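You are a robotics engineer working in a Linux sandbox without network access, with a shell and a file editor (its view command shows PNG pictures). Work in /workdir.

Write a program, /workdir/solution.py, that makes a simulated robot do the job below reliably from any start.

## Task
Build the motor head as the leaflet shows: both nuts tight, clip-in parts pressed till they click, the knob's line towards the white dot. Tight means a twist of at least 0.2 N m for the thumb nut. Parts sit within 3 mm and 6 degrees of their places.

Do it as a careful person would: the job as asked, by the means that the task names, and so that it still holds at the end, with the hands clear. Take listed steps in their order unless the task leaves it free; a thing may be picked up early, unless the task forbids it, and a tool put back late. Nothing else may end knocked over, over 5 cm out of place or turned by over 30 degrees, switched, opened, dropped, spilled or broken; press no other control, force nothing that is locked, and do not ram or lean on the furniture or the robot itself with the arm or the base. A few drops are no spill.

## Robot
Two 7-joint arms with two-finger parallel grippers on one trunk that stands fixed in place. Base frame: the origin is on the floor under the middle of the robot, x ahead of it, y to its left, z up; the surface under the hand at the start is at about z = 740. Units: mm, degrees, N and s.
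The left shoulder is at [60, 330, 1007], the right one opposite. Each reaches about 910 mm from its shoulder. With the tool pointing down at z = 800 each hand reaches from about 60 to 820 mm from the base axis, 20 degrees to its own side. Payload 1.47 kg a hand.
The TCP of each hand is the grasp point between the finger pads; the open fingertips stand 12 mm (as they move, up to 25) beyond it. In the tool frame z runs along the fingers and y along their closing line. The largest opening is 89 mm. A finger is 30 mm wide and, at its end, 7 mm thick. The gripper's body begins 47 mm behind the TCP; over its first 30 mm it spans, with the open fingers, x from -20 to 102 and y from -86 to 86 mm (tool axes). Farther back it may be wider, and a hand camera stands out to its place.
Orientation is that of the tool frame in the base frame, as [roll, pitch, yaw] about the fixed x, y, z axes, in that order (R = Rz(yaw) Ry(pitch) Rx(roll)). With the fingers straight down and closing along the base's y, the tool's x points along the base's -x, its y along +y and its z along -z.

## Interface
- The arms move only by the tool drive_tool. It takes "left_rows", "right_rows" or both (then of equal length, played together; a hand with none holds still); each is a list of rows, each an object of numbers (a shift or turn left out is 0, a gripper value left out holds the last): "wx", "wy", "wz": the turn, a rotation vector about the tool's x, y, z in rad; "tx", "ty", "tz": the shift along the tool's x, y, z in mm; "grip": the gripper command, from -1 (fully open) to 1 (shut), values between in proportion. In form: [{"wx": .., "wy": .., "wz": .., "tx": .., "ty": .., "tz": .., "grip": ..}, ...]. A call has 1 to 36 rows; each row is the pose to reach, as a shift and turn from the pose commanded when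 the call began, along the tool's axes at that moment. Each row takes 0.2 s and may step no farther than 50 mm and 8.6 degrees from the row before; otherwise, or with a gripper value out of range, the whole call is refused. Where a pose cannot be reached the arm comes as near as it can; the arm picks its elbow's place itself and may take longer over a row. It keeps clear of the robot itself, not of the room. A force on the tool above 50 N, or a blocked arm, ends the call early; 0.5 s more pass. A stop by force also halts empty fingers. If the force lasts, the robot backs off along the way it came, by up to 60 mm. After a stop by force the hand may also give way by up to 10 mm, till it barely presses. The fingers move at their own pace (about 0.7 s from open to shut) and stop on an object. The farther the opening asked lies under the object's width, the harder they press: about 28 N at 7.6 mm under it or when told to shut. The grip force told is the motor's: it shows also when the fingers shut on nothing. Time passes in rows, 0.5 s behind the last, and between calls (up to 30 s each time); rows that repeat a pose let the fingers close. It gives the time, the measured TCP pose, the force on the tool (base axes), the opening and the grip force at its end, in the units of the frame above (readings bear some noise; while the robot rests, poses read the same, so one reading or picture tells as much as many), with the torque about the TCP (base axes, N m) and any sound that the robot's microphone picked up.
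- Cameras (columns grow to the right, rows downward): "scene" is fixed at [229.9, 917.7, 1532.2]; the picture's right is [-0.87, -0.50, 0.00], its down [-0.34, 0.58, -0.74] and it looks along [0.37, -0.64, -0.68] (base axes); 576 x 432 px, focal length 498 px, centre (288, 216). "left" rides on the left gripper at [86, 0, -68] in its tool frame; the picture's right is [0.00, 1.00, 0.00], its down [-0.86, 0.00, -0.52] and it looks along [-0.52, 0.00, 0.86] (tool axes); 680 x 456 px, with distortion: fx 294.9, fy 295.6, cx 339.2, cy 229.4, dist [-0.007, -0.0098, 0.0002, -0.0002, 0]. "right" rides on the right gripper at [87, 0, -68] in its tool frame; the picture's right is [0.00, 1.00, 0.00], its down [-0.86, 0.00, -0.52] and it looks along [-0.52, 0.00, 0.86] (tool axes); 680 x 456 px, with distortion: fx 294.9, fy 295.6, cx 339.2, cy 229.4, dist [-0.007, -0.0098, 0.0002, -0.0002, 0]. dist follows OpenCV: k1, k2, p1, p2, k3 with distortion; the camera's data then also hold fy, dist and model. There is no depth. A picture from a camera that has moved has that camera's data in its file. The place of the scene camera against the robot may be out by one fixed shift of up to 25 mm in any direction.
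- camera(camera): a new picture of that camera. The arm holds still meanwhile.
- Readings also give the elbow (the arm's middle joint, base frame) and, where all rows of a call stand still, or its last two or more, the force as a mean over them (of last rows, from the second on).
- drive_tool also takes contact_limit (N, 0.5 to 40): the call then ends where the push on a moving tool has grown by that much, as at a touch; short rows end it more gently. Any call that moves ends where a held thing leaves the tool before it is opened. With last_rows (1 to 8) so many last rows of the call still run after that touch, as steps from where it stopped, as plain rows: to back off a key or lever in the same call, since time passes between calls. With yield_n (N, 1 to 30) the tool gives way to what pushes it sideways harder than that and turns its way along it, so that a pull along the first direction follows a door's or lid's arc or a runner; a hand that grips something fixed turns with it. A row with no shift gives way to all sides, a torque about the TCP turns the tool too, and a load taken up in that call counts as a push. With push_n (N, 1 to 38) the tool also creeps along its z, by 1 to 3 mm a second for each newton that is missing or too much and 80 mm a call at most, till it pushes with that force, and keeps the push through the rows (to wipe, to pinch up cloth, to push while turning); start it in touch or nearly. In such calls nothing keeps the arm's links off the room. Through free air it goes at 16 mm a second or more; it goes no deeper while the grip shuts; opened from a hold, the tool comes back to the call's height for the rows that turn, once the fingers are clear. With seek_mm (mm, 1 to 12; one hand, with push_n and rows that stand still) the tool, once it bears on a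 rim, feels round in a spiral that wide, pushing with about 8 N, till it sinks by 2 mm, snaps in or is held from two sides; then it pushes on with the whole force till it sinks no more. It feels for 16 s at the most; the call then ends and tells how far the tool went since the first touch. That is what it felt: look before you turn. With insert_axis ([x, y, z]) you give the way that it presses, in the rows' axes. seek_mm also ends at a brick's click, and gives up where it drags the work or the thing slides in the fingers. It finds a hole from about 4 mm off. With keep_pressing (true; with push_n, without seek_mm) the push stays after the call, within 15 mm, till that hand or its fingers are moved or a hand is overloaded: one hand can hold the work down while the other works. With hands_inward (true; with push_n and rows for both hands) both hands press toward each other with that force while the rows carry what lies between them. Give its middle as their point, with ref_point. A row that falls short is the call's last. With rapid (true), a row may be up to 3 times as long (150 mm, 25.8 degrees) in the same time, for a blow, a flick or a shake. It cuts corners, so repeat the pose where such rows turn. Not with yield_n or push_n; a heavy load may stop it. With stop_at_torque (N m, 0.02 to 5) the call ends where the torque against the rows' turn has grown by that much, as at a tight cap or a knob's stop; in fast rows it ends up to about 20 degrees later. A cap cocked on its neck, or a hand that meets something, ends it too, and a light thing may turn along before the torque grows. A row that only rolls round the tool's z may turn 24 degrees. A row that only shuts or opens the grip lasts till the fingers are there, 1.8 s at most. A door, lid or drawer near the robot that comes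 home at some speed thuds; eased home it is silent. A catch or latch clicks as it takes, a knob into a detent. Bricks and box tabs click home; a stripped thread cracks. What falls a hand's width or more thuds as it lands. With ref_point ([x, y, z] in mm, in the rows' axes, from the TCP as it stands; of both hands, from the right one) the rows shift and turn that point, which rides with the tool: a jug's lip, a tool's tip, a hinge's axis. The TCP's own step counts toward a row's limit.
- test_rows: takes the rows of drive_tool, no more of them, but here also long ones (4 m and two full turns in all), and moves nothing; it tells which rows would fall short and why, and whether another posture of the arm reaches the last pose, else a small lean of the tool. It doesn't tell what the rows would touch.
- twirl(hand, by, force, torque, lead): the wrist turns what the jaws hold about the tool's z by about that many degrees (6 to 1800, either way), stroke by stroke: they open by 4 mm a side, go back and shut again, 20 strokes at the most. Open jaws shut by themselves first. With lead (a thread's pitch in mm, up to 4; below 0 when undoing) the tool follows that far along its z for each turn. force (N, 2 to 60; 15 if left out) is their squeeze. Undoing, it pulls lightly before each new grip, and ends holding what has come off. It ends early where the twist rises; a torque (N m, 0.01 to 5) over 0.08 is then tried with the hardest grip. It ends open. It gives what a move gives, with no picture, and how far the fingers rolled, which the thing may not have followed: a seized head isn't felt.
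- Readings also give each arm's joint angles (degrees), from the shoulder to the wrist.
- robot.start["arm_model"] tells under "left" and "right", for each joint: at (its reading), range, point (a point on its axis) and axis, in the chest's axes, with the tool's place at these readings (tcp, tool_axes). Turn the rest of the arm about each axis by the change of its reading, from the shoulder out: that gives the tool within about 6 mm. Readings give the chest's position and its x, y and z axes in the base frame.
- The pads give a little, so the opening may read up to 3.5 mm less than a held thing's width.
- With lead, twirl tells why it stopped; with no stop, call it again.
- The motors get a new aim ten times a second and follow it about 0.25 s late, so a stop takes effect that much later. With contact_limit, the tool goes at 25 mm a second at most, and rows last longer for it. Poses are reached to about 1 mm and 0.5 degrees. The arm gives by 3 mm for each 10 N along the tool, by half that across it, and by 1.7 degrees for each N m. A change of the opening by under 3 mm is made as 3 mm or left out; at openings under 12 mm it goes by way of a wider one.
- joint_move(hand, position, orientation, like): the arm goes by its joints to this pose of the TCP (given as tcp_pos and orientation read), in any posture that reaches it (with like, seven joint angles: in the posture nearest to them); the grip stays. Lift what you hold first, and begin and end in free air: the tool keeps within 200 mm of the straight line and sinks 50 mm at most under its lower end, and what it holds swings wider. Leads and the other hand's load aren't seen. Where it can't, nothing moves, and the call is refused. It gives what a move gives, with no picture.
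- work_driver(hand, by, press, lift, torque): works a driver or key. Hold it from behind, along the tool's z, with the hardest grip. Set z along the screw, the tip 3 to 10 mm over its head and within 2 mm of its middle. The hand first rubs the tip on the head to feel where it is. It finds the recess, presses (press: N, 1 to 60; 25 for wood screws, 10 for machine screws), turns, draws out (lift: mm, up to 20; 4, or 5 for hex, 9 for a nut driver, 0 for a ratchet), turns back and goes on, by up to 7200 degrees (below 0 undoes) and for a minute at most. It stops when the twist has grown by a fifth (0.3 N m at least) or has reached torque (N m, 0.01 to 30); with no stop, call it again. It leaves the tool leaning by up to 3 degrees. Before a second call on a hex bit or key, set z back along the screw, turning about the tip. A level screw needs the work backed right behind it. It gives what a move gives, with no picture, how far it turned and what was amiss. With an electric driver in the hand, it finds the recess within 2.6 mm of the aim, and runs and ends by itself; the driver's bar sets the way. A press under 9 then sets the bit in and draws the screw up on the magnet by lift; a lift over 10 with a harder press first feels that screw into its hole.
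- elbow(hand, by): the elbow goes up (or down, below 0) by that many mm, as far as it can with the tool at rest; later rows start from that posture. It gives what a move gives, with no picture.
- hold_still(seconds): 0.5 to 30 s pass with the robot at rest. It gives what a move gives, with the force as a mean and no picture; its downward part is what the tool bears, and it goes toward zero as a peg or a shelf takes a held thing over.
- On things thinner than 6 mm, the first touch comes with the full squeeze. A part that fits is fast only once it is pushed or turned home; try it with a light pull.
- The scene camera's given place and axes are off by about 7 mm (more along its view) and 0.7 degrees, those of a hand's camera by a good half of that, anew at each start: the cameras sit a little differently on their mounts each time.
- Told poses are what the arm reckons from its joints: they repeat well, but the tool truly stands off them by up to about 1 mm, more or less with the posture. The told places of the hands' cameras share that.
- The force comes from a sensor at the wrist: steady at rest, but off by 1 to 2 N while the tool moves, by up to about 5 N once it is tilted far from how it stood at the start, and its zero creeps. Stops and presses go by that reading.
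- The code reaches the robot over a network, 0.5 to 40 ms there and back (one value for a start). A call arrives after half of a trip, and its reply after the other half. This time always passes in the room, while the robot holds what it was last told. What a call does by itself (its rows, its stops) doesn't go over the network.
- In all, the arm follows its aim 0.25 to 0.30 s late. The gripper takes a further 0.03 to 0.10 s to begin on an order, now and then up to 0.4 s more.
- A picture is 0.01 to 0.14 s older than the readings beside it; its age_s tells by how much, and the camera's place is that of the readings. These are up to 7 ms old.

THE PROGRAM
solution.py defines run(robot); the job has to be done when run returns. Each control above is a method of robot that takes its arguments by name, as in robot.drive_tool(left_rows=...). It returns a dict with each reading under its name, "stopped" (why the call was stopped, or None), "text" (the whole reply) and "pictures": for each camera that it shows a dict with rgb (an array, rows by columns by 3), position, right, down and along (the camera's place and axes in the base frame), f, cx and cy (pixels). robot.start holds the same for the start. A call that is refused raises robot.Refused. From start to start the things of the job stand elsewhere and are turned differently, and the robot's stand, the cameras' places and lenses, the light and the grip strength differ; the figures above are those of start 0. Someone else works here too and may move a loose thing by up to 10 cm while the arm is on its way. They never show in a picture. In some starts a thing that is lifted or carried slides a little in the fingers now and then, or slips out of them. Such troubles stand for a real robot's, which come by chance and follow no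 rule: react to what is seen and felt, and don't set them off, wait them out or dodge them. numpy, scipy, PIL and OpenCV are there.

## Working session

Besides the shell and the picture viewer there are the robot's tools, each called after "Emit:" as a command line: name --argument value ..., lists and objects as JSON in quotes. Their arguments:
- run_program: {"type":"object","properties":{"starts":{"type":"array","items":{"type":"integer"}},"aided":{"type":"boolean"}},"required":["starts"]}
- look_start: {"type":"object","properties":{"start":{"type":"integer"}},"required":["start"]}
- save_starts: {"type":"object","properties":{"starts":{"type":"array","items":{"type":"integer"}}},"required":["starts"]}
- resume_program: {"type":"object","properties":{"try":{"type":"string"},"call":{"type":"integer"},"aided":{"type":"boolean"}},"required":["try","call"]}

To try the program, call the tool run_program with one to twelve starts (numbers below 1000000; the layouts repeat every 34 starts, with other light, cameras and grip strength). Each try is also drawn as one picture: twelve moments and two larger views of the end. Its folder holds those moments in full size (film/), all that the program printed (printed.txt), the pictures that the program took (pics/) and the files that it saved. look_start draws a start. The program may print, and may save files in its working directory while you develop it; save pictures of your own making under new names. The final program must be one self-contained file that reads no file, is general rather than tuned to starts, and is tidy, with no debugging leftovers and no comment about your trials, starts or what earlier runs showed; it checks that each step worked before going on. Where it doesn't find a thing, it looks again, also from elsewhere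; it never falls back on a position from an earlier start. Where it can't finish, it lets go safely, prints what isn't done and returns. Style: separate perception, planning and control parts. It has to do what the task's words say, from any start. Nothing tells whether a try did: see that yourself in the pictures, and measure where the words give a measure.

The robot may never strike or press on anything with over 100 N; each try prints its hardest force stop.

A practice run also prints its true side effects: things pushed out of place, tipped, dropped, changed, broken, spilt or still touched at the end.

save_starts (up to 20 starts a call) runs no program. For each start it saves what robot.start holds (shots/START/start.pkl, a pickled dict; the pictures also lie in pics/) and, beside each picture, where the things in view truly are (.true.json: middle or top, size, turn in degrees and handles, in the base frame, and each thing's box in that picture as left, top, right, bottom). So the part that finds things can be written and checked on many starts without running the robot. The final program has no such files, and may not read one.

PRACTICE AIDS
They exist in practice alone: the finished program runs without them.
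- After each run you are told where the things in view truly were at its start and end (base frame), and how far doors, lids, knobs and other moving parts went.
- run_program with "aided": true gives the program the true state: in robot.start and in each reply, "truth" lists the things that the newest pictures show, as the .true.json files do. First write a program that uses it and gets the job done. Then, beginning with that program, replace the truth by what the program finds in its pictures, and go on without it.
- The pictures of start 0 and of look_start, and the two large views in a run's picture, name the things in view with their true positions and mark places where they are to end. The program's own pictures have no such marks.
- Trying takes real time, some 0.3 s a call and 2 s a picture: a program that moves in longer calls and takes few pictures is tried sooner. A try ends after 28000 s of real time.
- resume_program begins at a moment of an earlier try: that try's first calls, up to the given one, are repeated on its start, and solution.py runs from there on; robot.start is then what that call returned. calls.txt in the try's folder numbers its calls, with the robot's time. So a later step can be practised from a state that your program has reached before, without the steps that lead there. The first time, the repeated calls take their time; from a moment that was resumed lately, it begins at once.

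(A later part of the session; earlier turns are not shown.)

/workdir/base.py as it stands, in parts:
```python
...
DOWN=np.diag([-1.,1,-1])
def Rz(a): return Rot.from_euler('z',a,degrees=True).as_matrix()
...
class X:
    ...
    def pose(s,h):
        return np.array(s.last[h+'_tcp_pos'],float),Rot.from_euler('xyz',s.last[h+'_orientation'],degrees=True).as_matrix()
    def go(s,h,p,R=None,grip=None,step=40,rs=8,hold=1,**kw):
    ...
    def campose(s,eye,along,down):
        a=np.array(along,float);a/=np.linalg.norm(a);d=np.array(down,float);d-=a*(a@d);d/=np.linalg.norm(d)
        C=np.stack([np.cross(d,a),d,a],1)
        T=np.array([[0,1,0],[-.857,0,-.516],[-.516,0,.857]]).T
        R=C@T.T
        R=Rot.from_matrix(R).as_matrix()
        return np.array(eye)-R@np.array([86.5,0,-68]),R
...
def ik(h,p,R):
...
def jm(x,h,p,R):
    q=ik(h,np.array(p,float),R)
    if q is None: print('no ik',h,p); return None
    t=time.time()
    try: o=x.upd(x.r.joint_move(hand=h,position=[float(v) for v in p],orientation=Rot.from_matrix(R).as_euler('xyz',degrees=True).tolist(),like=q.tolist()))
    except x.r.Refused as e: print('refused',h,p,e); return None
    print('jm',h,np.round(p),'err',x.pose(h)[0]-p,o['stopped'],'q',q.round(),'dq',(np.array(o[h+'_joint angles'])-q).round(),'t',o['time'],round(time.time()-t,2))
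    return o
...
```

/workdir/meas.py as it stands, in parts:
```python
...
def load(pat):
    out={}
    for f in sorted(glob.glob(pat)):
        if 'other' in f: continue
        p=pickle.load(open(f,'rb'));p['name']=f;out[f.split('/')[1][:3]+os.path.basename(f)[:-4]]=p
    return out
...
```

Emit:
resume_program --try "runs/010_start0" --call 54 --aided true

```text
start 0: the program ran to its end; ended at 390 s after 57 calls; force stops 1, the hardest at 52 N; side effects: none; picture: runs/011_start0/film.png
truly, at the start (base frame, mm): head deck middle [606.0, 180.0, 818.0], turned -90.0 degrees; motor gasket middle [754.0, -288.0, 745.0], turned -37.0 degrees; built motor middle [680.0, -73.0, 796.0], turned 92.0 degrees; motor mount middle [646.0, -264.0, 747.0], turned -117.0 degrees; exhaust filter middle [510.0, -93.0, 770.0], turned 38.0 degrees; head cover middle [660.0, 585.0, 814.0], turned -179.0 degrees; air filter pad middle [473.0, 495.0, 747.0], turned -51.0 degrees; silencer block middle [475.0, -321.0, 773.0], turned 29.0 degrees; silencer block middle [611.0, -183.0, 773.0], turned -74.0 degrees; cord post middle [532.0, 409.0, 749.0], turned 167.0 degrees; cord post middle [395.0, 159.0, 749.0], turned 72.0 degrees; speed board middle [588.0, -53.0, 768.0], turned -90.0 degrees; round capacitor middle [487.0, -11.0, 751.0], turned -101.0 degrees; square relay middle [492.0, -165.0, 751.0], turned 164.0 degrees; thumb nut middle [604.0, 423.0, 749.0], turned -29.0 degrees; thumb nut middle [432.0, 51.0, 749.0], turned 19.0 degrees
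truly, at the end (base frame, mm): head deck middle [612.0, 183.0, 818.0], turned -86.0 degrees; motor gasket middle [754.0, -288.0, 745.0], turned -37.0 degrees; built motor middle [612.0, 183.0, 810.0], turned 94.0 degrees; motor mount middle [646.0, -264.0, 747.0], turned -117.0 degrees; head cover middle [612.0, 184.0, 822.0], turned -86.0 degrees; air filter pad middle [473.0, 495.0, 747.0], turned -51.0 degrees; silencer block middle [475.0, -321.0, 773.0], turned 29.0 degrees; silencer block middle [611.0, -183.0, 773.0], turned -74.0 degrees; cord post middle [532.0, 409.0, 749.0], turned 167.0 degrees; cord post middle [395.0, 159.0, 749.0], turned 72.0 degrees; round capacitor middle [487.0, -11.0, 751.0], turned -101.0 degrees; square relay middle [492.0, -165.0, 751.0], turned 164.0 degrees; thumb nut middle [668.0, 249.0, 889.0], turned 43.0 degrees; thumb nut middle [434.0, 44.0, 749.0], turned 16.0 degrees; red rocker middle [537.0, -21.0, 753.0], turned 64.0 degrees; pilot lens middle [483.0, 436.0, 747.0], turned 13.0 degrees
1  126.4  1000.  ] err [0.69 0.2  0.4 ] 0.22 None F [0.2, 0.0, 0.7] w 0.0 [13.1, 40.0, 9.4, 55.1, -5.9, 85.1, -65.3]
go left [679.11 126.4  937.  ] err [-0.51  0.5  -1.  ] 0.14 None F [0.1, 0.0, 0.1] w 0.0 [12.2, 39.1, 9.5, 67.1, -6.0, 74.3, -64.8]
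go left [679.11 126.4  913.  ] err [ 0.59 -0.1   6.9 ] 0.14 stopped in row 8 (left hand): the force on the tool changed by as much as was asked; the commanded pose now lies on the row's line, as far along as the tool got F [-0.3, 0.2, 1.0] w 0.0 [12.1, 39.8, 9.5, 68.5, -6.2, 72.2, -64.7]
   >> touch time: 362.5 | tcp_pos: [679.7, 126.3, 919.9] | ft_force: [-0.3, 0.2, 1.0] | wrist_torque: [0.02, -0.01, 0.0] | grip_width: 0.0 | stops so far: 1, the hardest at 52 N | stopped in row 8 (left hand): the force on the tool changed by as much as was asked; the commanded pose now lies on the row's line, as far along as the tool got
   >> seek time: 379.6 | tcp_pos: [680.5, 133.1, 920.0] | ft_force: [-2.5, -1.6, 6.6] | mean force: [-1.87, -1.07, 6.19] | wrist_torque: [-0.05, 0.09, -0.02] | grip_width: 0.0 | the left tool went since the first touch: [0.7, 6.6, 0.0] | stops so far: 1, the hardest at 52 N
   >> twirl time: 381.7 | tcp_pos: [680.3, 134.7, 920.2] | ft_force: [-0.3, 0.0, 0.8] | mean force: [-0.54, -1.01, 2.48] | wrist_torque: [0.02, 0.0, -0.01] | grip_width: 0.0 | stops so far: 1, the hardest at 52 N | fingers rolled: 0.0 | strokes: 0 | stopped: the jaws are shut, and hold nothing
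   >> twirl time: 383.8 | tcp_pos: [680.3, 134.4, 920.2] | ft_force: [-0.1, 0.2, 0.5] | mean force: [-0.09, 0.07, 0.43] | wrist_torque: [0.0, 0.01, -0.01] | grip_width: 0.0 | stops so far: 1, the hardest at 52 N | fingers rolled: 0.0 | strokes: 0 | stopped: the jaws are shut, and hold nothing
   >> twirl time: 385.9 | tcp_pos: [680.3, 134.4, 920.2] | ft_force: [-0.1, 0.1, 0.2] | mean force: [-0.07, 0.03, 0.33] | wrist_torque: [-0.01, -0.01, -0.01] | grip_width: 0.0 | stops so far: 1, the hardest at 52 N | fingers rolled: 0.0 | strokes: 0 | stopped: the jaws are shut, and hold nothing
go left [ 679.11  126.4  1000.  ] err [-0.41  0.1  -0.1 ] 0.1 None F [-0.1, 0.0, 0.2] w 60.1 [13.1, 39.8, 9.7, 55.5, -6.5, 85.0, -64.9]
TRUTH [('head deck', [612.0, 183.0, 818.0], -86.0, 0), ('head cover', [612.0, 184.0, 822.0], -86.0, 0), ('thumb nut', [668.0, 249.0, 889.0], 43.0, 0), ('thumb nut', [434.0, 44.0, 749.0], 16.0, 0)]
go left [ 560.  180. 1030.] err [ 0.6  0.8 -0.7] 0.41 None F [0.0, -0.4, -0.1] w 88.8 [16.9, 8.9, -0.4, 95.8, 0.2, 75.7, 16.3]
```

```bash
cd /workdir && cat > show.sh <<'E'
#!/bin/bash
d=$(ls -d runs/* | tail -1)
sed 's/the commanded pose now lies on the row.s line, as far along as the tool got//; s/stopped in row//; s/(left hand): the force on the tool changed by as much as was asked/TOUCH/; s/wrist_torque/T/; s/ft_force/F/; s/tcp_pos/p/; s/grip_width/w/' $d/printed.txt | grep -v '^go\|^jm' | cut -c1-${1:-520}
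E
chmod +x show.sh; ./show.sh
```

```text
   >> grip time: 123.8 | p: [659.5, 584.4, 897.5] | F: [-0.6, -0.2, 0.2] | mean force: [-0.24, 0.35, 0.3] | T: [0.42, -0.11, 0.07] | w: 50.4
   >> weigh time: 126.0 | p: [659.9, 585.3, 926.5] | F: [0.3, -0.1, -4.3] | mean force: [0.09, 0.03, -4.28] | T: [0.01, 0.05, 0.0] | w: 50.4
   >> down time: 140.7 | p: [613.1, 182.3, 934.9] | F: [0.1, 0.0, -4.2] | T: [0.0, 0.01, 0.0] | w: 50.4
   >> touch time: 143.8 | p: [614.2, 183.0, 905.4] | F: [0.4, 0.1, -2.6] | T: [-0.08, 0.08, 0.01] | w: 50.4 |  13 TOUCH; 
   >> seek time: 161.0 | p: [612.2, 183.3, 902.6] | F: [-9.2, -11.4, 5.0] | mean force: [-0.84, -0.58, 3.68] | T: [0.08, -0.4, -0.6] | w: 50.4 | the left tool went since the first touch: [-2.3, 0.6, -2.7]
   >> push30 time: 163.6 | p: [612.4, 183.4, 902.6] | F: [-18.4, -8.3, 26.1] | mean force: [-17.28, -8.73, 23.25] | T: [0.12, 0.1, -0.56] | w: 50.4
   >> hold time: 165.1 | p: [612.5, 183.4, 902.6] | F: [-17.9, -8.4, 26.0] | mean force: [-18.43, -8.38, 26.1] | T: [0.1, 0.22, -0.54] | w: 50.4
   >> zero rows time: 166.3 | p: [612.5, 183.4, 902.5] | F: [-18.5, -8.3, 26.6] | mean force: [-18.25, -8.4, 26.02] | T: [0.11, 0.28, -0.57] | w: 50.4
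   >> up3 time: 167.2 | p: [612.6, 183.4, 902.5] | F: [-17.3, -8.7, 22.2] | T: [0.05, -0.08, -0.61] | w: 50.4
   >> push2 time: 168.6 | p: [612.1, 184.3, 903.2] | F: [-4.6, -11.5, -1.4] | mean force: [-7.03, -11.37, 3.46] | T: [-0.05, -0.25, -0.47] | w: 50.4
   >> open time: 170.8 | p: [611.7, 184.4, 902.7] | F: [0.0, -0.2, 0.2] | mean force: [-0.01, -0.32, -0.31] | T: [0.03, 0.01, 0.0] | w: 70.5
   >> up time: 172.2 | p: [619.4, 192.9, 1002.3] | F: [0.2, -0.1, 0.1] | T: [0.01, 0.03, 0.0] | w: 70.5
TRUTH [('head deck', [612.0, 183.0, 818.0], -86.0, 0), ('head cover', [612.0, 184.0, 823.0], -86.0, 0)]
   >> grip time: 180.4 | p: [603.3, 423.1, 773.0] | F: [0.2, -0.1, 0.3] | mean force: [0.16, -0.03, 0.33] | T: [0.01, 0.03, 0.0] | w: 26.8
   >> weigh time: 183.6 | p: [604.1, 423.3, 922.8] | F: [0.0, -0.2, 0.1] | mean force: [-0.02, -0.2, 0.01] | T: [0.02, 0.0, 0.0] | w: 26.8
   >> touch time: 191.4 | p: [671.1, 248.5, 928.9] | F: [0.0, 0.1, 0.8] | T: [-0.01, 0.04, 0.01] | w: 26.8 |  6 TOUCH; 
   >> seek time: 195.9 | p: [667.8, 248.7, 918.8] | F: [1.2, -0.5, 0.0] | mean force: [-0.97, 0.2, 4.67] | T: [0.01, 0.09, 0.0] | w: 26.8 | the left tool went since the first touch: [-3.4, 0.1, -10.2] |  2 (left hand): it sank and bears again, or is held from two sides; the commanded pose is now the measured one
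   >> twirl time: 258.8 | p: [668.1, 248.5, 916.1] | F: [0.2, -0.1, 0.2] | mean force: [0.14, -0.1, 0.14] | T: [0.01, 0.03, 0.0] | w: 41.2 | fingers rolled: 1180.0 | strokes: 7
   >> twirl time: 319.1 | p: [668.5, 248.6, 914.9] | F: [0.0, -0.1, 0.4] | mean force: [0.16, -0.05, 0.37] | T: [0.01, 0.0, -0.01] | w: 41.2 | fingers rolled: 890.0 | strokes: 6
   >> twirl time: 342.2 | p: [668.5, 247.5, 915.4] | F: [0.1, 0.0, 0.5] | mean force: [0.15, -0.08, 0.41] | T: [0.01, 0.02, 0.0] | w: 41.2 | fingers rolled: 108.0 | strokes: 3 | stopped: the twist at the wrist rose to the torque asked for
TRUTH [('head deck', [612.0, 183.0, 818.0], -86.0, 0), ('head cover', [612.0, 184.0, 822.0], -86.0, 0), ('thumb nut', [668.0, 249.0, 889.0], 43.0, 0), ('thumb nut', [432.0, 51.0, 749.0], 19.0, 0)]
   >> grip time: 350.8 | p: [434.6, 50.4, 782.1] | F: [-1.5, 2.1, 6.5] | mean force: [-7.02, 6.56, 23.94] | T: [0.03, 0.14, -0.02] | w: 0.0 | stops so far: 1, the hardest at 52 N |  1 (left hand): the force on the tool passed its limit at 52 N (the readings are from after the stop); the commanded pose is now the measured one
   >> weigh time: 353.8 | p: [431.6, 50.6, 922.5] | F: [0.2, 0.0, 0.2] | mean force: [0.1, 0.02, 0.22] | T: [0.0, 0.02, 0.0] | w: 0.0 | stops so far: 1, the hardest at 52 N
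   >> touch time: 362.5 | p: [679.7, 126.3, 919.9] | F: [-0.3, 0.2, 1.0] | T: [0.02, -0.01, 0.0] | w: 0.0 | stops so far: 1, the hardest at 52 N |  8 TOUCH; 
   >> seek time: 379.6 | p: [680.5, 133.1, 920.0] | F: [-2.5, -1.6, 6.6] | mean force: [-1.87, -1.07, 6.19] | T: [-0.05, 0.09, -0.02] | w: 0.0 | the left tool went since the first touch: [0.7, 6.6, 0.0] | stops so far: 1, the hardest at 52 N
   >> twirl time: 381.7 | p: [680.3, 134.7, 920.2] | F: [-0.3, 0.0, 0.8] | mean force: [-0.54, -1.01, 2.48] | T: [0.02, 0.0, -0.01] | w: 0.0 | stops so far: 1, the hardest at 52 N | fingers rolled: 0.0 | strokes: 0 | stopped: the jaws are shut, and hold nothing
   >> twirl time: 383.8 | p: [680.3, 134.4, 920.2] | F: [-0.1, 0.2, 0.5] | mean force: [-0.09, 0.07, 0.43] | T: [0.0, 0.01, -0.01] | w: 0.0 | stops so far: 1, the hardest at 52 N | fingers rolled: 0.0 | strokes: 0 | stopped: the jaws are shut, and hold nothing
   >> twirl time: 385.9 | p: [680.3, 134.4, 920.2] | F: [-0.1, 0.1, 0.2] | mean force: [-0.07, 0.03, 0.33] | T: [-0.01, -0.01, -0.01] | w: 0.0 | stops so far: 1, the hardest at 52 N | fingers rolled: 0.0 | strokes: 0 | stopped: the jaws are shut, and hold nothing
TRUTH [('head deck', [612.0, 183.0, 818.0], -86.0, 0), ('head cover', [612.0, 184.0, 822.0], -86.0, 0), ('thumb nut', [668.0, 249.0, 889.0], 43.0, 0), ('thumb nut', [434.0, 44.0, 749.0], 16.0, 0)]
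```

```bash
cd /workdir
python - <<'E'
import pickle,numpy as np
for s in (0,5,11,20,33):
    d=pickle.load(open(f'shots/{s}/start.pkl','rb'));print(s,d['chest position'],d['chest axes'],d['left_tcp_pos'],d['left_orientation'],d['right_tcp_pos'],d['left_grip_width'])
print(d['arm_model']['left'].keys() if isinstance(d['arm_model']['left'],dict) else d['arm_model']['left'][0]); print(str(d['arm_model']['left'])[:500]); print({k:(v if k!='rgb' else v.shape) for k,v in d['pictures']['left'].items()})
E
cat > exp4.py <<'E'
SURVEY=[('left',(430,120,1060),(600,180),-140),('left',(620,0,1120),(620,60),-100),('left',(560,180,1130),(620,180),0),('left',(760,430,1110),(720,430),0),
('left',(450,430,1100),(560,480),0),('left',(600,680,1110),(620,620),60),('left',(640,400,1120),(620,330),90),
('right',(430,-200,1060),(600,-150),140),('right',(640,-20,1120),(620,-60),90),('right',(560,-130,1130),(600,-60),0),('right',(760,-230,1110),(760,-230),0),
('right',(450,-330,1100),(520,-300),0),('right',(600,-400,1110),(620,-330),-70)]
def lookpose(x,eye,t,b):
    return x.campose(eye,np.array([t[0],t[1],740.])-eye,-Rz(b)[:,0])
def run(robot):
    x=X(robot)
    x.go('right',[330,-450,1080],Rz(-50)@DOWN)
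    for i,(h,eye,t,b) in enumerate(SURVEY):
        if i==7: jm(x,'left',[330,450,1080],Rz(180)@DOWN)
        p,R=lookpose(x,np.array(eye,float),t,b)
        if jm(x,h,p,R) is None: continue
        o=robot.camera(camera=h);pic=dict(o['pictures'][h]);pic.update(tool=x.pose(h),width=x.last[h+'_grip_width'],hand=h,truth=robot.start.get('truth'))
        pickle.dump(pic,open('s%02d.pkl'%i,'wb'))
E
cat base.py exp4.py > solution.py; python - <<'E'
exec(open('/workdir/solution.py').read())
for h,eye,t,b in SURVEY:
    p,R=lookpose(X.__new__(X),np.array(eye,float),t,b);print(h,p,R[:,2],ik(h,p,R))
E
```

```text
0 [0.0, -0.1, 1006.9] [[1.0, 0.0, 0.0], [0.0, 1.0, 0.0], [0.0, 0.0, 1.0]] [429.0, 173.4, 1033.5] [-180.0, 0.0, -180.0] [432.6, -164.2, 1003.6] 88.8
5 [0.0, -0.1, 1006.9] [[1.0, 0.0, 0.0], [0.0, 1.0, 0.0], [0.0, 0.0, 1.0]] [365.5, 140.3, 1089.1] [-179.9, 0.1, -180.0] [408.4, -218.3, 1035.3] 88.8
11 [-0.0, -0.2, 1007.1] [[1.0, 0.0, 0.0], [0.0, 1.0, 0.0], [0.0, 0.0, 1.0]] [448.4, 115.8, 1035.5] [-180.0, 0.0, -180.0] [373.3, -273.8, 1069.5] 88.9
20 [-0.0, -0.0, 1007.0] [[1.0, 0.0, 0.0], [0.0, 1.0, 0.0], [0.0, 0.0, 1.0]] [441.6, 139.2, 1004.8] [180.0, 0.0, 180.0] [419.8, -194.9, 1024.3] 88.8
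33 [0.1, 0.1, 1007.0] [[1.0, 0.0, 0.0], [0.0, 1.0, 0.0], [0.0, 0.0, 1.0]] [388.8, 45.9, 1090.8] [-180.0, 0.0, 180.0] [358.1, -293.9, 1090.3] 88.8
dict_keys(['at', 'range', 'point', 'axis', 'slides', 'tcp', 'tool_axes'])
{'at': [36.37, -8.45, 4.05, 105.73, 0.62, 82.7, -139.7], 'range': [[-175.0, 175.0], [-116.0, 118.0], [-175.0, 175.0], [-3.0, 181.0], [-175.0, 175.0], [-95.0, 178.0], [-175.0, 175.0]], 'point': [[60.0, 330.0, 0.0], [60.0, 330.0, 0.0], [25.3, 355.5, 289.8], [64.9, 321.8, 297.5], [330.9, 95.1, 330.8], [330.9, 95.1, 330.8], [388.9, 45.9, 233.8]], 'axis': [[0.0, 0.0, -1.0], [0.593, 0.8052, 0.0], [0.1183, -0.0871, -0.9892], [0.6478, 0.7617, 0.0104], [-0.7564, 0.6416, 0.1272], [0.6468, 0.7627, -0.0003]
{'position': array([ 301.8,   45.3, 1157.7]), 'right': array([ 6.e-04,  1.e+00, -3.e-04]), 'down': array([ 8.558e-01, -4.000e-04,  5.173e-01]), 'along': array([ 5.173e-01, -6.000e-04, -8.558e-01]), 'f': 294.9, 'cx': 339.2, 'cy': 229.4, 'fy': 295.6, 'dist': array([-0.007 , -0.0098,  0.0002, -0.0002,  0.    ]), 'model': 'radial', 'age_s': 0.042, 'rgb': (456, 680, 3)}
left [501.93 161.75 987.97] [ 0.08 -0.19 -0.98] [   3.56   -5.68   13.03  121.83   12.56   56.97 -130.  ]
left [ 626.86   54.   1024.38] [-0.09 -0.37 -0.93] [ 13.06  29.89   7.23  70.32  18.97  78.44 -84.  ]
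left [ 537.07  180.   1022.39] [ 0.64  0.   -0.77] [  1.08 -17.75  17.41 141.15 -22.07  19.24  38.  ]
left [ 710.14  430.   1011.92] [ 0.42  0.   -0.91] [ -7.9   18.14  -2.14  95.17   7.09  42.34 -14.  ]
left [442.44 445.1  991.27] [ 0.74  0.09 -0.66] [ -38.42  -23.33   -2.57  149.74 -112.98  -25.95   80.  ]
left [ 585.61  630.24 1012.92] [ 0.31  0.3  -0.9 ] [  0.17   9.15 -29.64 108.78  -3.99  38.65  36.  ]
left [ 635.05  343.   1026.02] [-0.05  0.35 -0.93] [  4.52  23.62   3.26  77.4  -21.43  85.21 100.  ]
right [ 503.8  -213.46  979.51] [ 0.05  0.48 -0.88] [  74.21  -17.71  -66.59  127.37   14.75   53.37 -144.  ]
right [ 634.84  -69.57 1021.91] [-0.05  0.42 -0.9 ] [  9.73  27.26   8.33  75.95  21.92  73.38 -78.  ]
right [ 531.5  -111.23 1025.4 ] [ 0.6   0.14 -0.79] [  0.86 -14.66  24.64 137.42  -6.9   18.94  36.  ]
right [ 720.97 -230.   1007.13] [ 0.52  0.   -0.86] [  9.6   17.5   -0.09 100.06  -9.2   32.07  16.  ]
right [ 431.25 -321.    991.95] [ 0.67  0.06 -0.74] [ -21.56  -27.03    6.74  143.18 -143.28  -27.71  140.  ]
right [ 591.61 -344.92 1015.12] [ 0.23 -0.32 -0.92] [ 18.98   1.64 -13.57 111.95 -23.31  56.65  88.  ]
```

```bash
cd /workdir && python - <<'E'
s=open('exp4.py').read()
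s=s.replace("('left',(450,430,1100),(560,480),0),('left',(600,680,1110),(620,620),60),('left',(640,400,1120),(620,330),90)","('left',(600,680,1110),(620,620),40),('left',(640,400,1120),(620,330),90),('left',(440,500,1100),(540,500),120)")
s=s.replace("('right',(450,-330,1100),(520,-300),0),('right',(600,-400,1110),(620,-330),-70)","('right',(620,-400,1110),(640,-330),-70),('right',(440,-330,1100),(540,-300),-110)")
s=s.replace("(560,180,1130),(620,180),0","(610,180,1130),(620,180),0").replace("(560,-130,1130),(600,-60),0","(600,-100,1130),(600,-60),0").replace("(600,-150),140","(600,-150),130")
open('exp4.py','w').write(s)
E
cat base.py exp4.py > solution.py
```

```text
(no output)
```

Emit:
run_program --starts '[34,35,36,37,38,39,40,41,42,43,44,45]' --aided true

```text
start 34: the program ran to its end; ended at 36 s after 28 calls; force stops 0; side effects: none; picture: runs/012_start34/film.png
truly, at the start (base frame, mm): head deck middle [606.0, 180.0, 818.0], turned -90.0 degrees; motor gasket middle [754.0, -288.0, 745.0], turned -37.0 degrees; built motor middle [680.0, -73.0, 796.0], turned 92.0 degrees; motor mount middle [646.0, -264.0, 747.0], turned -117.0 degrees; exhaust filter middle [510.0, -93.0, 770.0], turned 38.0 degrees; head cover middle [660.0, 585.0, 814.0], turned -179.0 degrees; air filter pad middle [473.0, 495.0, 747.0], turned -51.0 degrees; silencer block middle [475.0, -321.0, 773.0], turned 29.0 degrees; silencer block middle [611.0, -183.0, 773.0], turned -74.0 degrees; cord post middle [532.0, 409.0, 749.0], turned 167.0 degrees; cord post middle [395.0, 159.0, 749.0], turned 72.0 degrees; speed board middle [588.0, -53.0, 768.0], turned -90.0 degrees; round capacitor middle [487.0, -11.0, 751.0], turned -101.0 degrees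; square relay middle [492.0, -165.0, 751.0], turned 164.0 degrees; thumb nut middle [604.0, 423.0, 749.0], turned -29.0 degrees; thumb nut middle [432.0, 51.0, 749.0], turned 19.0 degrees
truly, at the end (base frame, mm): head deck middle [606.0, 180.0, 818.0], turned -90.0 degrees; motor gasket middle [754.0, -288.0, 745.0], turned -37.0 degrees; built motor middle [680.0, -73.0, 796.0], turned 92.0 degrees; motor mount middle [646.0, -264.0, 747.0], turned -117.0 degrees; exhaust filter middle [510.0, -93.0, 770.0], turned 38.0 degrees; head cover middle [660.0, 585.0, 814.0], turned -179.0 degrees; air filter pad middle [473.0, 495.0, 747.0], turned -51.0 degrees; silencer block middle [475.0, -321.0, 773.0], turned 29.0 degrees; silencer block middle [611.0, -183.0, 773.0], turned -74.0 degrees; cord post middle [532.0, 409.0, 749.0], turned 167.0 degrees; cord post middle [395.0, 159.0, 749.0], turned 72.0 degrees; speed board middle [588.0, -53.0, 768.0], turned -90.0 degrees; round capacitor middle [487.0, -11.0, 751.0], turned -101.0 degrees; square relay middle [492.0, -165.0, 751.0], turned 164.0 degrees; thumb nut middle [604.0, 423.0, 749.0], turned -29.0 degrees; thumb nut middle [432.0, 51.0, 749.0], turned 19.0 degrees
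go right [ 330. -450. 1080.] err [ 0.5  0.4 -0.2] 0.25 None F [-0.2, -0.2, 0.3] w 88.8 [42.7, -53.8, -39.0, 127.4, -30.7, 98.2, -117.7]
jm left [502. 162. 988.] err [ 0.27 -0.45  0.33] None q [   4.   -6.   13.  122.   13.   57. -130.] dq [ 0.  0. -0. -0. -0.  0.  0.] t 4.8 0.73
jm left [ 627.   54. 1024.] err [ 0.04 -0.5   0.42] None q [ 13.  30.   7.  70.  19.  78. -84.] dq [-1.  0.  2. -0. -1.  0.  1.] t 6.8 2.71
jm left [ 574.  180. 1026.] err [-0.12  0.   -0.06] None q [  4.  -9.  14. 129. -16.  30.  30.] dq [ 3.  0. -3.  0. -1. -0.  1.] t 9.8 1.47
jm left [ 710.  430. 1012.] err [-0.14  0.2   0.28] None q [ -8.  18.  -2.  95.   7.  42. -14.] dq [-1. -0.  1.  0. -0.  0.  0.] t 11.5 0.85
jm left [ 575.  639. 1011.] err [ 1.2  -1.41 -0.18] None q [-25.   6.  -7. 114.   9.  32.   4.] dq [ 6.  0. -6. -0.  1.  0. -1.] t 13.5 1.01
jm left [ 635.  343. 1026.] err [-0.35  0.1   0.58] None q [  5.  24.   3.  77. -21.  85. 100.] dq [ 2. -0. -3.  0.  1. -1. -0.] t 17.0 1.61
jm left [ 486.  466. 1006.] err [-0.11  0.61  0.14] None q [ -3.  -8.  -2. 123. -30.  67. 130.] dq [ 6. -0. -5.  0. -1.  0.  0.] t 18.8 0.91
jm left [ 330  450 1080] err [-0.2  0.9 -0.5] None q [-24. -36.   0. 130.   0.  86. -24.] dq [ 1.  0. -1.  0. -1. -0.  1.] t 22.6 2.04
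jm right [ 500. -217.  977.] err [ 0.   -0.13  0.04] None q [  61.  -16.  -56.  132.   24.   50. -144.] dq [-1.  1.  1. -0.  1.  0. -0.] t 25.2 1.46
jm right [ 635.  -70. 1022.] err [-0.14  0.17  0.79] None q [ 10.  27.   8.  76.  22.  73. -78.] dq [-0.  0.  1. -0. -1.  0.  0.] t 27.4 1.16
jm right [ 561.  -90. 1028.] err [-0.47 -0.4   0.24] None q [  5.  -5.  22. 124. -15.  31.  40.] dq [ 4. -0. -4.  0. -0. -0.  0.] t 30.5 1.57
jm right [ 721. -230. 1007.] err [ 0.43 -0.5  -0.33] None q [ 10.  18.  -0. 100.  -9.  32.  16.] dq [-0.  0.  0. -0.  0.  0. -0.] t 31.8 0.66
jm right [ 612. -345. 1015.] err [-1.11 -0.28 -0.22] None q [  3.   5.   3. 107. -24.  57.  88.] dq [ 4. -0. -5.  0.  0. -0. -0.] t 34.0 1.12
jm right [ 479. -285. 1008.] err [-0.42 -0.2  -0.22] None q [ 15.  -9.   4. 122. -25.  73. 140.] dq [-2. -0.  2. -0.  0. -0. -0.] t 35.9 0.93

start 35: the program ran to its end; ended at 39 s after 28 calls; force stops 0; side effects: none; picture: runs/012_start35/film.png
truly, at the start (base frame, mm): head deck middle [669.0, 90.0, 818.0], turned 93.0 degrees; motor gasket middle [827.0, -338.0, 745.0], turned 117.0 degrees; built motor middle [750.0, -175.0, 796.0], turned -82.0 degrees; motor mount middle [693.0, -365.0, 747.0], turned -82.0 degrees; exhaust filter middle [621.0, -440.0, 770.0], turned -103.0 degrees; head cover middle [690.0, 433.0, 814.0], turned -82.0 degrees; air filter pad middle [509.0, 305.0, 747.0], turned -100.0 degrees; silencer block middle [492.0, -337.0, 773.0], turned 51.0 degrees; silencer block middle [580.0, -343.0, 773.0], turned 31.0 degrees; cord post middle [437.0, 347.0, 749.0], turned -25.0 degrees; cord post middle [458.0, 243.0, 749.0], turned -156.0 degrees; speed board middle [630.0, -260.0, 748.0], turned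 86.0 degrees; round capacitor middle [595.0, -137.0, 751.0], turned 5.0 degrees; square relay middle [530.0, -245.0, 751.0], turned -2.0 degrees; thumb nut middle [495.0, 373.0, 749.0], turned -70.0 degrees; thumb nut middle [551.0, -187.0, 749.0], turned -36.0 degrees
truly, at the end (base frame, mm): head deck middle [669.0, 90.0, 818.0], turned 93.0 degrees; motor gasket middle [827.0, -338.0, 745.0], turned 117.0 degrees; built motor middle [750.0, -175.0, 796.0], turned -82.0 degrees; motor mount middle [693.0, -365.0, 747.0], turned -82.0 degrees; exhaust filter middle [621.0, -440.0, 770.0], turned -103.0 degrees; head cover middle [690.0, 433.0, 814.0], turned -82.0 degrees; air filter pad middle [509.0, 305.0, 747.0], turned -100.0 degrees; silencer block middle [492.0, -337.0, 773.0], turned 51.0 degrees; silencer block middle [580.0, -343.0, 773.0], turned 31.0 degrees; cord post middle [437.0, 347.0, 749.0], turned -25.0 degrees; cord post middle [458.0, 243.0, 749.0], turned -156.0 degrees; speed board middle [630.0, -260.0, 748.0], turned 86.0 degrees; round capacitor middle [595.0, -137.0, 751.0], turned 5.0 degrees; square relay middle [530.0, -245.0, 751.0], turned -2.0 degrees; thumb nut middle [495.0, 373.0, 749.0], turned -70.0 degrees; thumb nut middle [551.0, -187.0, 749.0], turned -36.0 degrees
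go right [ 330. -450. 1080.] err [-0.5 -0.2  0. ] 0.33 None F [-0.1, -0.1, -0.1] w 89.0 [-91.2, -54.6, 39.0, 127.6, 31.2, 98.5, 169.5]
jm left [502. 162. 988.] err [ 0.67 -0.05  0.43] None q [   4.   -6.   13.  122.   13.   57. -130.] dq [ 2.  0. -2. -0. -0.  0.  0.] t 3.4 2.38
jm left [ 627.   54. 1024.] err [-0.16  0.1  -0.18] None q [ 13.  30.   7.  70.  19.  78. -84.] dq [-2.  0.  4. -0. -2. -0.  1.] t 5.3 1.01
jm left [ 574.  180. 1026.] err [ 0.18 -0.3  -0.26] None q [  4.  -9.  14. 129. -16.  30.  30.] dq [ 3.  0. -3. -0. -1.  0.  1.] t 8.3 1.48
jm left [ 710.  430. 1012.] err [ 0.16 -1.6  -0.02] None q [ -8.  18.  -2.  95.   7.  42. -14.] dq [-1. -0.  2.  0. -1. -0.  1.] t 10.7 1.21
jm left [ 575.  639. 1011.] err [-0.9  -1.01  0.52] None q [-25.   6.  -7. 114.   9.  32.   4.] dq [ 6. -0. -6.  0.  1. -0. -1.] t 11.9 0.64
jm left [ 635.  343. 1026.] err [-0.45 -0.1  -0.22] None q [  5.  24.   3.  77. -21.  85. 100.] dq [ 2. -0. -2.  1.  1. -1. -0.] t 15.3 1.83
jm left [ 486.  466. 1006.] err [ 0.09 -0.19  0.04] None q [ -3.  -8.  -2. 123. -30.  67. 130.] dq [ 5.  0. -5. -0. -1.  0.  0.] t 17.7 1.37
jm left [ 330  450 1080] err [ 0.5 -0.6 -0.2] None q [-24. -36.   0. 130.   0.  86. -24.] dq [-1.  0.  1.  0.  0. -0. -0.] t 21.5 2.04
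jm right [ 500. -217.  977.] err [0.4  0.07 0.74] None q [  61.  -16.  -56.  132.   24.   50. -144.] dq [-1.  1.  1. -0.  1.  0. -1.] t 28.4 3.49
jm right [ 635.  -70. 1022.] err [-0.44  0.27 -0.01] None q [ 10.  27.   8.  76.  22.  73. -78.] dq [-1.  0.  1.  0. -0. -0.  0.] t 30.4 1.24
jm right [ 561.  -90. 1028.] err [-0.37  0.    0.44] None q [  5.  -5.  22. 124. -15.  31.  40.] dq [ 6.  0. -5.  0. -1. -0.  0.] t 33.5 1.6
jm right [ 721. -230. 1007.] err [0.23 0.1  0.07] None q [ 10.  18.  -0. 100.  -9.  32.  16.] dq [-0. -0.  0. -0.  0.  0. -0.] t 34.8 0.73
jm right [ 612. -345. 1015.] err [-0.51 -0.08  0.38] None q [  3.   5.   3. 107. -24.  57.  88.] dq [ 5. -0. -5.  0.  0. -0. -0.] t 37.0 1.14
jm right [ 479. -285. 1008.] err [-0.52  0.1  -0.22] None q [ 15.  -9.   4. 122. -25.  73. 140.] dq [-1. -0.  1.  0.  0. -0. -0.] t 38.8 0.92

start 36: the program ran to its end; ended at 36 s after 28 calls; force stops 0; side effects: none; picture: runs/012_start36/film.png
truly, at the start (base frame, mm): head deck middle [656.0, 230.0, 818.0], turned -90.0 degrees; motor gasket middle [827.0, -218.0, 745.0], turned 112.0 degrees; built motor middle [718.0, -28.0, 796.0], turned -84.0 degrees; motor mount middle [473.0, 93.0, 747.0], turned -50.0 degrees; exhaust filter middle [598.0, -124.0, 770.0], turned 180.0 degrees; head cover middle [712.0, 591.0, 814.0], turned -83.0 degrees; air filter pad middle [532.0, 467.0, 747.0], turned -159.0 degrees; silencer block middle [592.0, 11.0, 773.0], turned 68.0 degrees; silencer block middle [690.0, -272.0, 773.0], turned -148.0 degrees; cord post middle [521.0, 550.0, 749.0], turned 82.0 degrees; cord post middle [440.0, 501.0, 749.0], turned 47.0 degrees; speed board middle [598.0, -187.0, 748.0], turned 175.0 degrees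; round capacitor middle [440.0, 215.0, 751.0], turned 24.0 degrees; square relay middle [678.0, -204.0, 751.0], turned -123.0 degrees; thumb nut middle [433.0, 283.0, 749.0], turned -90.0 degrees; thumb nut middle [455.0, -221.0, 749.0], turned -79.0 degrees
truly, at the end (base frame, mm): head deck middle [656.0, 230.0, 818.0], turned -90.0 degrees; motor gasket middle [827.0, -218.0, 745.0], turned 112.0 degrees; built motor middle [718.0, -28.0, 796.0], turned -84.0 degrees; motor mount middle [473.0, 93.0, 747.0], turned -50.0 degrees; exhaust filter middle [598.0, -124.0, 770.0], turned 180.0 degrees; head cover middle [712.0, 591.0, 814.0], turned -83.0 degrees; air filter pad middle [532.0, 467.0, 747.0], turned -159.0 degrees; silencer block middle [592.0, 11.0, 773.0], turned 68.0 degrees; silencer block middle [690.0, -272.0, 773.0], turned -148.0 degrees; cord post middle [521.0, 550.0, 749.0], turned 82.0 degrees; cord post middle [440.0, 501.0, 749.0], turned 47.0 degrees; speed board middle [598.0, -187.0, 748.0], turned 175.0 degrees; round capacitor middle [440.0, 215.0, 751.0], turned 24.0 degrees; square relay middle [678.0, -204.0, 751.0], turned -123.0 degrees; thumb nut middle [433.0, 283.0, 749.0], turned -90.0 degrees; thumb nut middle [455.0, -221.0, 749.0], turned -79.0 degrees
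go right [ 330. -450. 1080.] err [-0.2 -0.1  0.5] 0.14 None F [-0.5, 0.2, -0.3] w 88.8 [3.5, -38.4, -18.8, 129.7, -11.6, 87.1, -140.8]
jm left [502. 162. 988.] err [-0.13 -0.15  0.43] None q [   4.   -6.   13.  122.   13.   57. -130.] dq [ 1.  0. -1. -0. -0.  0.  0.] t 5.0 1.09
jm left [ 627.   54. 1024.] err [-0.26 -0.1  -0.08] None q [ 13.  30.   7.  70.  19.  78. -84.] dq [-1.  0.  2. -0. -1. -0.  0.] t 6.9 0.92
jm left [ 574.  180. 1026.] err [0.28 0.3  0.24] None q [  4.  -9.  14. 129. -16.  30.  30.] dq [ 3.  0. -3. -0. -1.  0.  1.] t 9.9 1.4
jm left [ 710.  430. 1012.] err [ 0.46  0.6  -0.32] None q [ -8.  18.  -2.  95.   7.  42. -14.] dq [-1.  0.  1. -0. -1. -0.  1.] t 11.7 0.85
jm left [ 575.  639. 1011.] err [ 1.3  -1.31 -0.28] None q [-25.   6.  -7. 114.   9.  32.   4.] dq [ 6.  0. -6. -0.  1.  0. -1.] t 13.6 0.87
jm left [ 635.  343. 1026.] err [-0.15 -0.3   0.38] None q [  5.  24.   3.  77. -21.  85. 100.] dq [ 3. -0. -4.  0.  2. -1. -1.] t 17.0 1.61
jm left [ 486.  466. 1006.] err [-0.21  0.51  0.14] None q [ -3.  -8.  -2. 123. -30.  67. 130.] dq [ 3. -0. -3.  0. -0.  0.  0.] t 18.6 0.82
jm left [ 330  450 1080] err [-0.3 -0.3 -0.2] None q [-24. -36.   0. 130.   0.  86. -24.] dq [ 1. -0. -1.  0. -0. -0.  1.] t 22.4 1.84
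jm right [ 500. -217.  977.] err [ 0.5  -0.23 -0.36] None q [  61.  -16.  -56.  132.   24.   50. -144.] dq [-1.  1.  0. -0.  1.  0. -1.] t 24.2 1.29
jm right [ 635.  -70. 1022.] err [ 0.16 -0.03 -0.31] None q [ 10.  27.   8.  76.  22.  73. -78.] dq [-1.  0.  1. -0. -1.  0.  0.] t 26.3 1.12
jm right [ 561.  -90. 1028.] err [ 0.03 -0.3  -0.16] None q [  5.  -5.  22. 124. -15.  31.  40.] dq [ 4.  0. -4.  0. -1. -0.  0.] t 29.4 1.55
jm right [ 721. -230. 1007.] err [-0.67  1.2   0.07] None q [ 10.  18.  -0. 100.  -9.  32.  16.] dq [ 0. -0. -0.  0.  0. -0.  0.] t 31.4 1.07
jm right [ 612. -345. 1015.] err [-0.01  0.62  0.08] None q [  3.   5.   3. 107. -24.  57.  88.] dq [ 1. -0. -1.  0. -0. -0.  0.] t 34.3 1.55
jm right [ 479. -285. 1008.] err [-0.32  0.2   0.78] None q [ 15.  -9.   4. 122. -25.  73. 140.] dq [-5. -0.  5. -0.  1. -0. -1.] t 36.2 0.96

start 37: the program ran to its end; ended at 35 s after 28 calls; force stops 0; side effects: none; picture: runs/012_start37/film.png
truly, at the start (base frame, mm): head deck middle [645.0, 216.0, 818.0], turned 91.0 degrees; motor gasket middle [732.0, -265.0, 745.0], turned -180.0 degrees; built motor middle [697.0, -102.0, 796.0], turned -83.0 degrees; motor mount middle [595.0, -243.0, 747.0], turned 145.0 degrees; exhaust filter middle [603.0, -366.0, 770.0], turned -120.0 degrees; head cover middle [706.0, 575.0, 814.0], turned 97.0 degrees; air filter pad middle [425.0, 421.0, 747.0], turned 79.0 degrees; silencer block middle [448.0, -265.0, 773.0], turned 96.0 degrees; silencer block middle [482.0, -167.0, 773.0], turned 124.0 degrees; cord post middle [394.0, 232.0, 749.0], turned 65.0 degrees; cord post middle [480.0, 385.0, 749.0], turned 87.0 degrees; speed board middle [537.0, -58.0, 748.0], turned 41.0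 degrees; round capacitor middle [472.0, 30.0, 751.0], turned -47.0 degrees; square relay middle [481.0, 250.0, 751.0], turned -100.0 degrees; thumb nut middle [526.0, 517.0, 749.0], turned -30.0 degrees; thumb nut middle [549.0, -174.0, 749.0], turned -5.0 degrees
truly, at the end (base frame, mm): head deck middle [645.0, 216.0, 818.0], turned 91.0 degrees; motor gasket middle [732.0, -265.0, 745.0], turned -180.0 degrees; built motor middle [697.0, -102.0, 796.0], turned -83.0 degrees; motor mount middle [595.0, -243.0, 747.0], turned 145.0 degrees; exhaust filter middle [603.0, -366.0, 770.0], turned -120.0 degrees; head cover middle [706.0, 575.0, 814.0], turned 97.0 degrees; air filter pad middle [425.0, 421.0, 747.0], turned 79.0 degrees; silencer block middle [448.0, -265.0, 773.0], turned 96.0 degrees; silencer block middle [482.0, -167.0, 773.0], turned 124.0 degrees; cord post middle [394.0, 232.0, 749.0], turned 65.0 degrees; cord post middle [480.0, 385.0, 749.0], turned 87.0 degrees; speed board middle [537.0, -58.0, 748.0], turned 41.0 degrees; round capacitor middle [472.0, 30.0, 751.0], turned -47.0 degrees; square relay middle [481.0, 250.0, 751.0], turned -100.0 degrees; thumb nut middle [526.0, 517.0, 749.0], turned -30.0 degrees; thumb nut middle [549.0, -174.0, 749.0], turned -5.0 degrees
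go right [ 330. -450. 1080.] err [-0.2 -0.3 -0.6] 0.25 None F [0.1, 0.1, -0.1] w 88.8 [45.6, -56.0, -39.7, 127.4, -32.6, 99.7, -115.3]
jm left [502. 162. 988.] err [ 0.97  0.15 -0.17] None q [   4.   -6.   13.  122.   13.   57. -130.] dq [-0.  0.  0. -0.  0.  0.  0.] t 4.0 0.79
jm left [ 627.   54. 1024.] err [ 0.24 -0.1  -0.68] None q [ 13.  30.   7.  70.  19.  78. -84.] dq [-1.  0.  2. -0. -1.  0.  0.] t 5.8 0.96
jm left [ 574.  180. 1026.] err [-0.12 -0.2  -0.16] None q [  4.  -9.  14. 129. -16.  30.  30.] dq [ 4.  0. -3. -0. -1.  0.  1.] t 8.8 1.68
jm left [ 710.  430. 1012.] err [-0.64 -0.6   0.08] None q [ -8.  18.  -2.  95.   7.  42. -14.] dq [-1. -0.  1. -0. -0.  0.  0.] t 11.2 1.19
jm left [ 575.  639. 1011.] err [-1.5   0.29  0.72] None q [-25.   6.  -7. 114.   9.  32.   4.] dq [ 6. -0. -7.  0.  1. -0. -1.] t 12.3 0.69
jm left [ 635.  343. 1026.] err [ 0.25 -0.1   0.28] None q [  5.  24.   3.  77. -21.  85. 100.] dq [ 1.  0. -1. -0.  0.  0. -0.] t 15.7 1.78
jm left [ 486.  466. 1006.] err [-0.21  0.31  0.54] None q [ -3.  -8.  -2. 123. -30.  67. 130.] dq [ 4. -0. -4.  0. -1. -0.  0.] t 17.5 1.05
jm left [ 330  450 1080] err [0.6 0.2 0.1] None q [-24. -36.   0. 130.   0.  86. -24.] dq [ 1.  0. -1. -0. -1. -0.  1.] t 21.3 2.03
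jm right [ 500. -217.  977.] err [ 0.3   0.07 -0.16] None q [  61.  -16.  -56.  132.   24.   50. -144.] dq [-1.  1.  1. -0.  0.  0. -0.] t 23.1 1.03
jm right [ 635.  -70. 1022.] err [-0.34 -0.03  0.39] None q [ 10.  27.   8.  76.  22.  73. -78.] dq [-1. -0.  1.  0. -1. -0.  0.] t 25.2 1.24
jm right [ 561.  -90. 1028.] err [-0.27  0.    0.34] None q [  5.  -5.  22. 124. -15.  31.  40.] dq [ 5. -0. -5.  0. -0. -0.  0.] t 28.3 1.76
jm right [ 721. -230. 1007.] err [-0.27  0.3   0.17] None q [ 10.  18.  -0. 100.  -9.  32.  16.] dq [-0. -0.  0. -0.  0.  0. -0.] t 30.3 0.94
jm right [ 612. -345. 1015.] err [-0.11  0.12  0.08] None q [  3.   5.   3. 107. -24.  57.  88.] dq [ 4. -0. -4. -0.  1. -0. -1.] t 33.3 1.37
jm right [ 479. -285. 1008.] err [-0.02  0.3   0.08] None q [ 15.  -9.   4. 122. -25.  73. 140.] dq [-2. -0.  2.  0.  0. -0. -0.] t 35.1 0.95

start 38: the program ran to its end; ended at 35 s after 28 calls; force stops 0; side effects: none; picture: runs/012_start38/film.png
truly, at the start (base frame, mm): head deck middle [592.0, 282.0, 818.0], turned -86.0 degrees; motor gasket middle [799.0, -130.0, 745.0], turned 112.0 degrees; built motor middle [700.0, 25.0, 796.0], turned -82.0 degrees; motor mount middle [549.0, -230.0, 747.0], turned -133.0 degrees; exhaust filter middle [521.0, -119.0, 770.0], turned -170.0 degrees; head cover middle [633.0, 714.0, 814.0], turned -176.0 degrees; air filter pad middle [501.0, 496.0, 747.0], turned 2.0 degrees; silencer block middle [489.0, -49.0, 773.0], turned -26.0 degrees; silencer block middle [627.0, -240.0, 773.0], turned -111.0 degrees; cord post middle [648.0, 542.0, 749.0], turned -21.0 degrees; cord post middle [581.0, 520.0, 749.0], turned -30.0 degrees; speed board middle [580.0, -18.0, 748.0], turned -80.0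 degrees; round capacitor middle [503.0, 73.0, 751.0], turned 124.0 degrees; square relay middle [419.0, -158.0, 751.0], turned -150.0 degrees; thumb nut middle [418.0, 115.0, 749.0], turned -167.0 degrees; thumb nut middle [624.0, -129.0, 749.0], turned 46.0 degrees
truly, at the end (base frame, mm): head deck middle [592.0, 282.0, 818.0], turned -86.0 degrees; motor gasket middle [799.0, -130.0, 745.0], turned 112.0 degrees; built motor middle [700.0, 25.0, 796.0], turned -82.0 degrees; motor mount middle [549.0, -230.0, 747.0], turned -133.0 degrees; exhaust filter middle [521.0, -119.0, 770.0], turned -170.0 degrees; head cover middle [633.0, 714.0, 814.0], turned -176.0 degrees; air filter pad middle [501.0, 496.0, 747.0], turned 2.0 degrees; silencer block middle [489.0, -49.0, 773.0], turned -26.0 degrees; silencer block middle [627.0, -240.0, 773.0], turned -111.0 degrees; cord post middle [648.0, 542.0, 749.0], turned -21.0 degrees; cord post middle [581.0, 520.0, 749.0], turned -30.0 degrees; speed board middle [580.0, -18.0, 748.0], turned -80.0 degrees; round capacitor middle [503.0, 73.0, 751.0], turned 124.0 degrees; square relay middle [419.0, -158.0, 751.0], turned -150.0 degrees; thumb nut middle [418.0, 115.0, 749.0], turned -167.0 degrees; thumb nut middle [624.0, -129.0, 749.0], turned 46.0 degrees
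go right [ 330. -450. 1080.] err [-0.7 -0.6  0.2] 0.33 None F [0.2, -0.2, 0.3] w 88.8 [14.4, -40.9, -25.7, 129.1, -16.3, 89.2, -135.2]
jm left [502. 162. 988.] err [ 0.47 -0.55 -0.07] None q [   4.   -6.   13.  122.   13.   57. -130.] dq [ 1.  0. -1. -0. -0.  0.  0.] t 5.1 1.29
jm left [ 627.   54. 1024.] err [-0.06 -0.5   0.12] None q [ 13.  30.   7.  70.  19.  78. -84.] dq [-1.  0.  1. -0. -1.  0.  0.] t 6.9 1.05
jm left [ 574.  180. 1026.] err [ 0.08  0.5  -0.16] None q [  4.  -9.  14. 129. -16.  30.  30.] dq [ 2. -0. -2.  0. -1. -0.  1.] t 9.9 1.58
jm left [ 710.  430. 1012.] err [-0.04  0.   -0.42] None q [ -8.  18.  -2.  95.   7.  42. -14.] dq [-2.  0.  2.  0. -1. -0.  0.] t 11.6 0.91
jm left [ 575.  639. 1011.] err [ 1.   -2.01  0.02] None q [-25.   6.  -7. 114.   9.  32.   4.] dq [ 5. -0. -5.  0.  1. -0.  0.] t 13.6 1.05
jm left [ 635.  343. 1026.] err [ 0.55 -1.6  -0.22] None q [  5.  24.   3.  77. -21.  85. 100.] dq [ 2. -0. -3.  0.  1. -1. -0.] t 16.2 1.46
jm left [ 486.  466. 1006.] err [-0.21  0.01  0.04] None q [ -3.  -8.  -2. 123. -30.  67. 130.] dq [ 6.  0. -5. -0. -1.  1.  1.] t 18.7 1.52
jm left [ 330  450 1080] err [-0.3  0.1  0. ] None q [-24. -36.   0. 130.   0.  86. -24.] dq [-1. -0.  1. -0.  0. -0. -0.] t 22.5 2.13
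jm right [ 500. -217.  977.] err [ 0.1  -0.03 -0.56] None q [  61.  -16.  -56.  132.   24.   50. -144.] dq [-1.  1.  1. -0.  1.  0. -0.] t 24.2 0.97
jm right [ 635.  -70. 1022.] err [ 0.16 -0.33 -0.61] None q [ 10.  27.   8.  76.  22.  73. -78.] dq [-1.  0.  1. -0. -1.  0.  0.] t 26.3 2.36
jm right [ 561.  -90. 1028.] err [-0.07  0.1  -0.16] None q [  5.  -5.  22. 124. -15.  31.  40.] dq [ 4.  0. -4. -0. -1.  0.  1.] t 29.4 1.59
jm right [ 721. -230. 1007.] err [ 0.33  0.2  -0.23] None q [ 10.  18.  -0. 100.  -9.  32.  16.] dq [-0.  0.  0. -0.  0.  0. -0.] t 30.7 0.7
jm right [ 612. -345. 1015.] err [-0.21 -0.08 -0.32] None q [  3.   5.   3. 107. -24.  57.  88.] dq [ 3.  0. -4. -0.  0. -0. -0.] t 32.9 1.1
jm right [ 479. -285. 1008.] err [-0.32 -0.1   0.18] None q [ 15.  -9.   4. 122. -25.  73. 140.] dq [-3. -0.  2.  0.  0. -0. -0.] t 34.9 0.94

start 39: the program ran to its end; ended at 35 s after 28 calls; force stops 0; side effects: none; picture: runs/012_start39/film.png
truly, at the start (base frame, mm): head deck middle [606.0, 180.0, 818.0], turned -90.0 degrees; motor gasket middle [665.0, -221.0, 745.0], turned -72.0 degrees; built motor middle [684.0, -70.0, 796.0], turned -82.0 degrees; motor mount middle [627.0, -334.0, 747.0], turned 92.0 degrees; exhaust filter middle [529.0, -104.0, 770.0], turned 178.0 degrees; head cover middle [705.0, 601.0, 814.0], turned -158.0 degrees; air filter pad middle [624.0, 389.0, 747.0], turned -125.0 degrees; silencer block middle [579.0, -210.0, 773.0], turned -2.0 degrees; silencer block middle [479.0, -182.0, 773.0], turned -89.0 degrees; cord post middle [561.0, 376.0, 749.0], turned -71.0 degrees; cord post middle [425.0, 421.0, 749.0], turned 126.0 degrees; speed board middle [785.0, -244.0, 748.0], turned 73.0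 degrees; round capacitor middle [480.0, -33.0, 751.0], turned 33.0 degrees; square relay middle [494.0, -245.0, 751.0], turned -20.0 degrees; thumb nut middle [395.0, 244.0, 749.0], turned 145.0 degrees; thumb nut middle [538.0, -48.0, 749.0], turned 102.0 degrees
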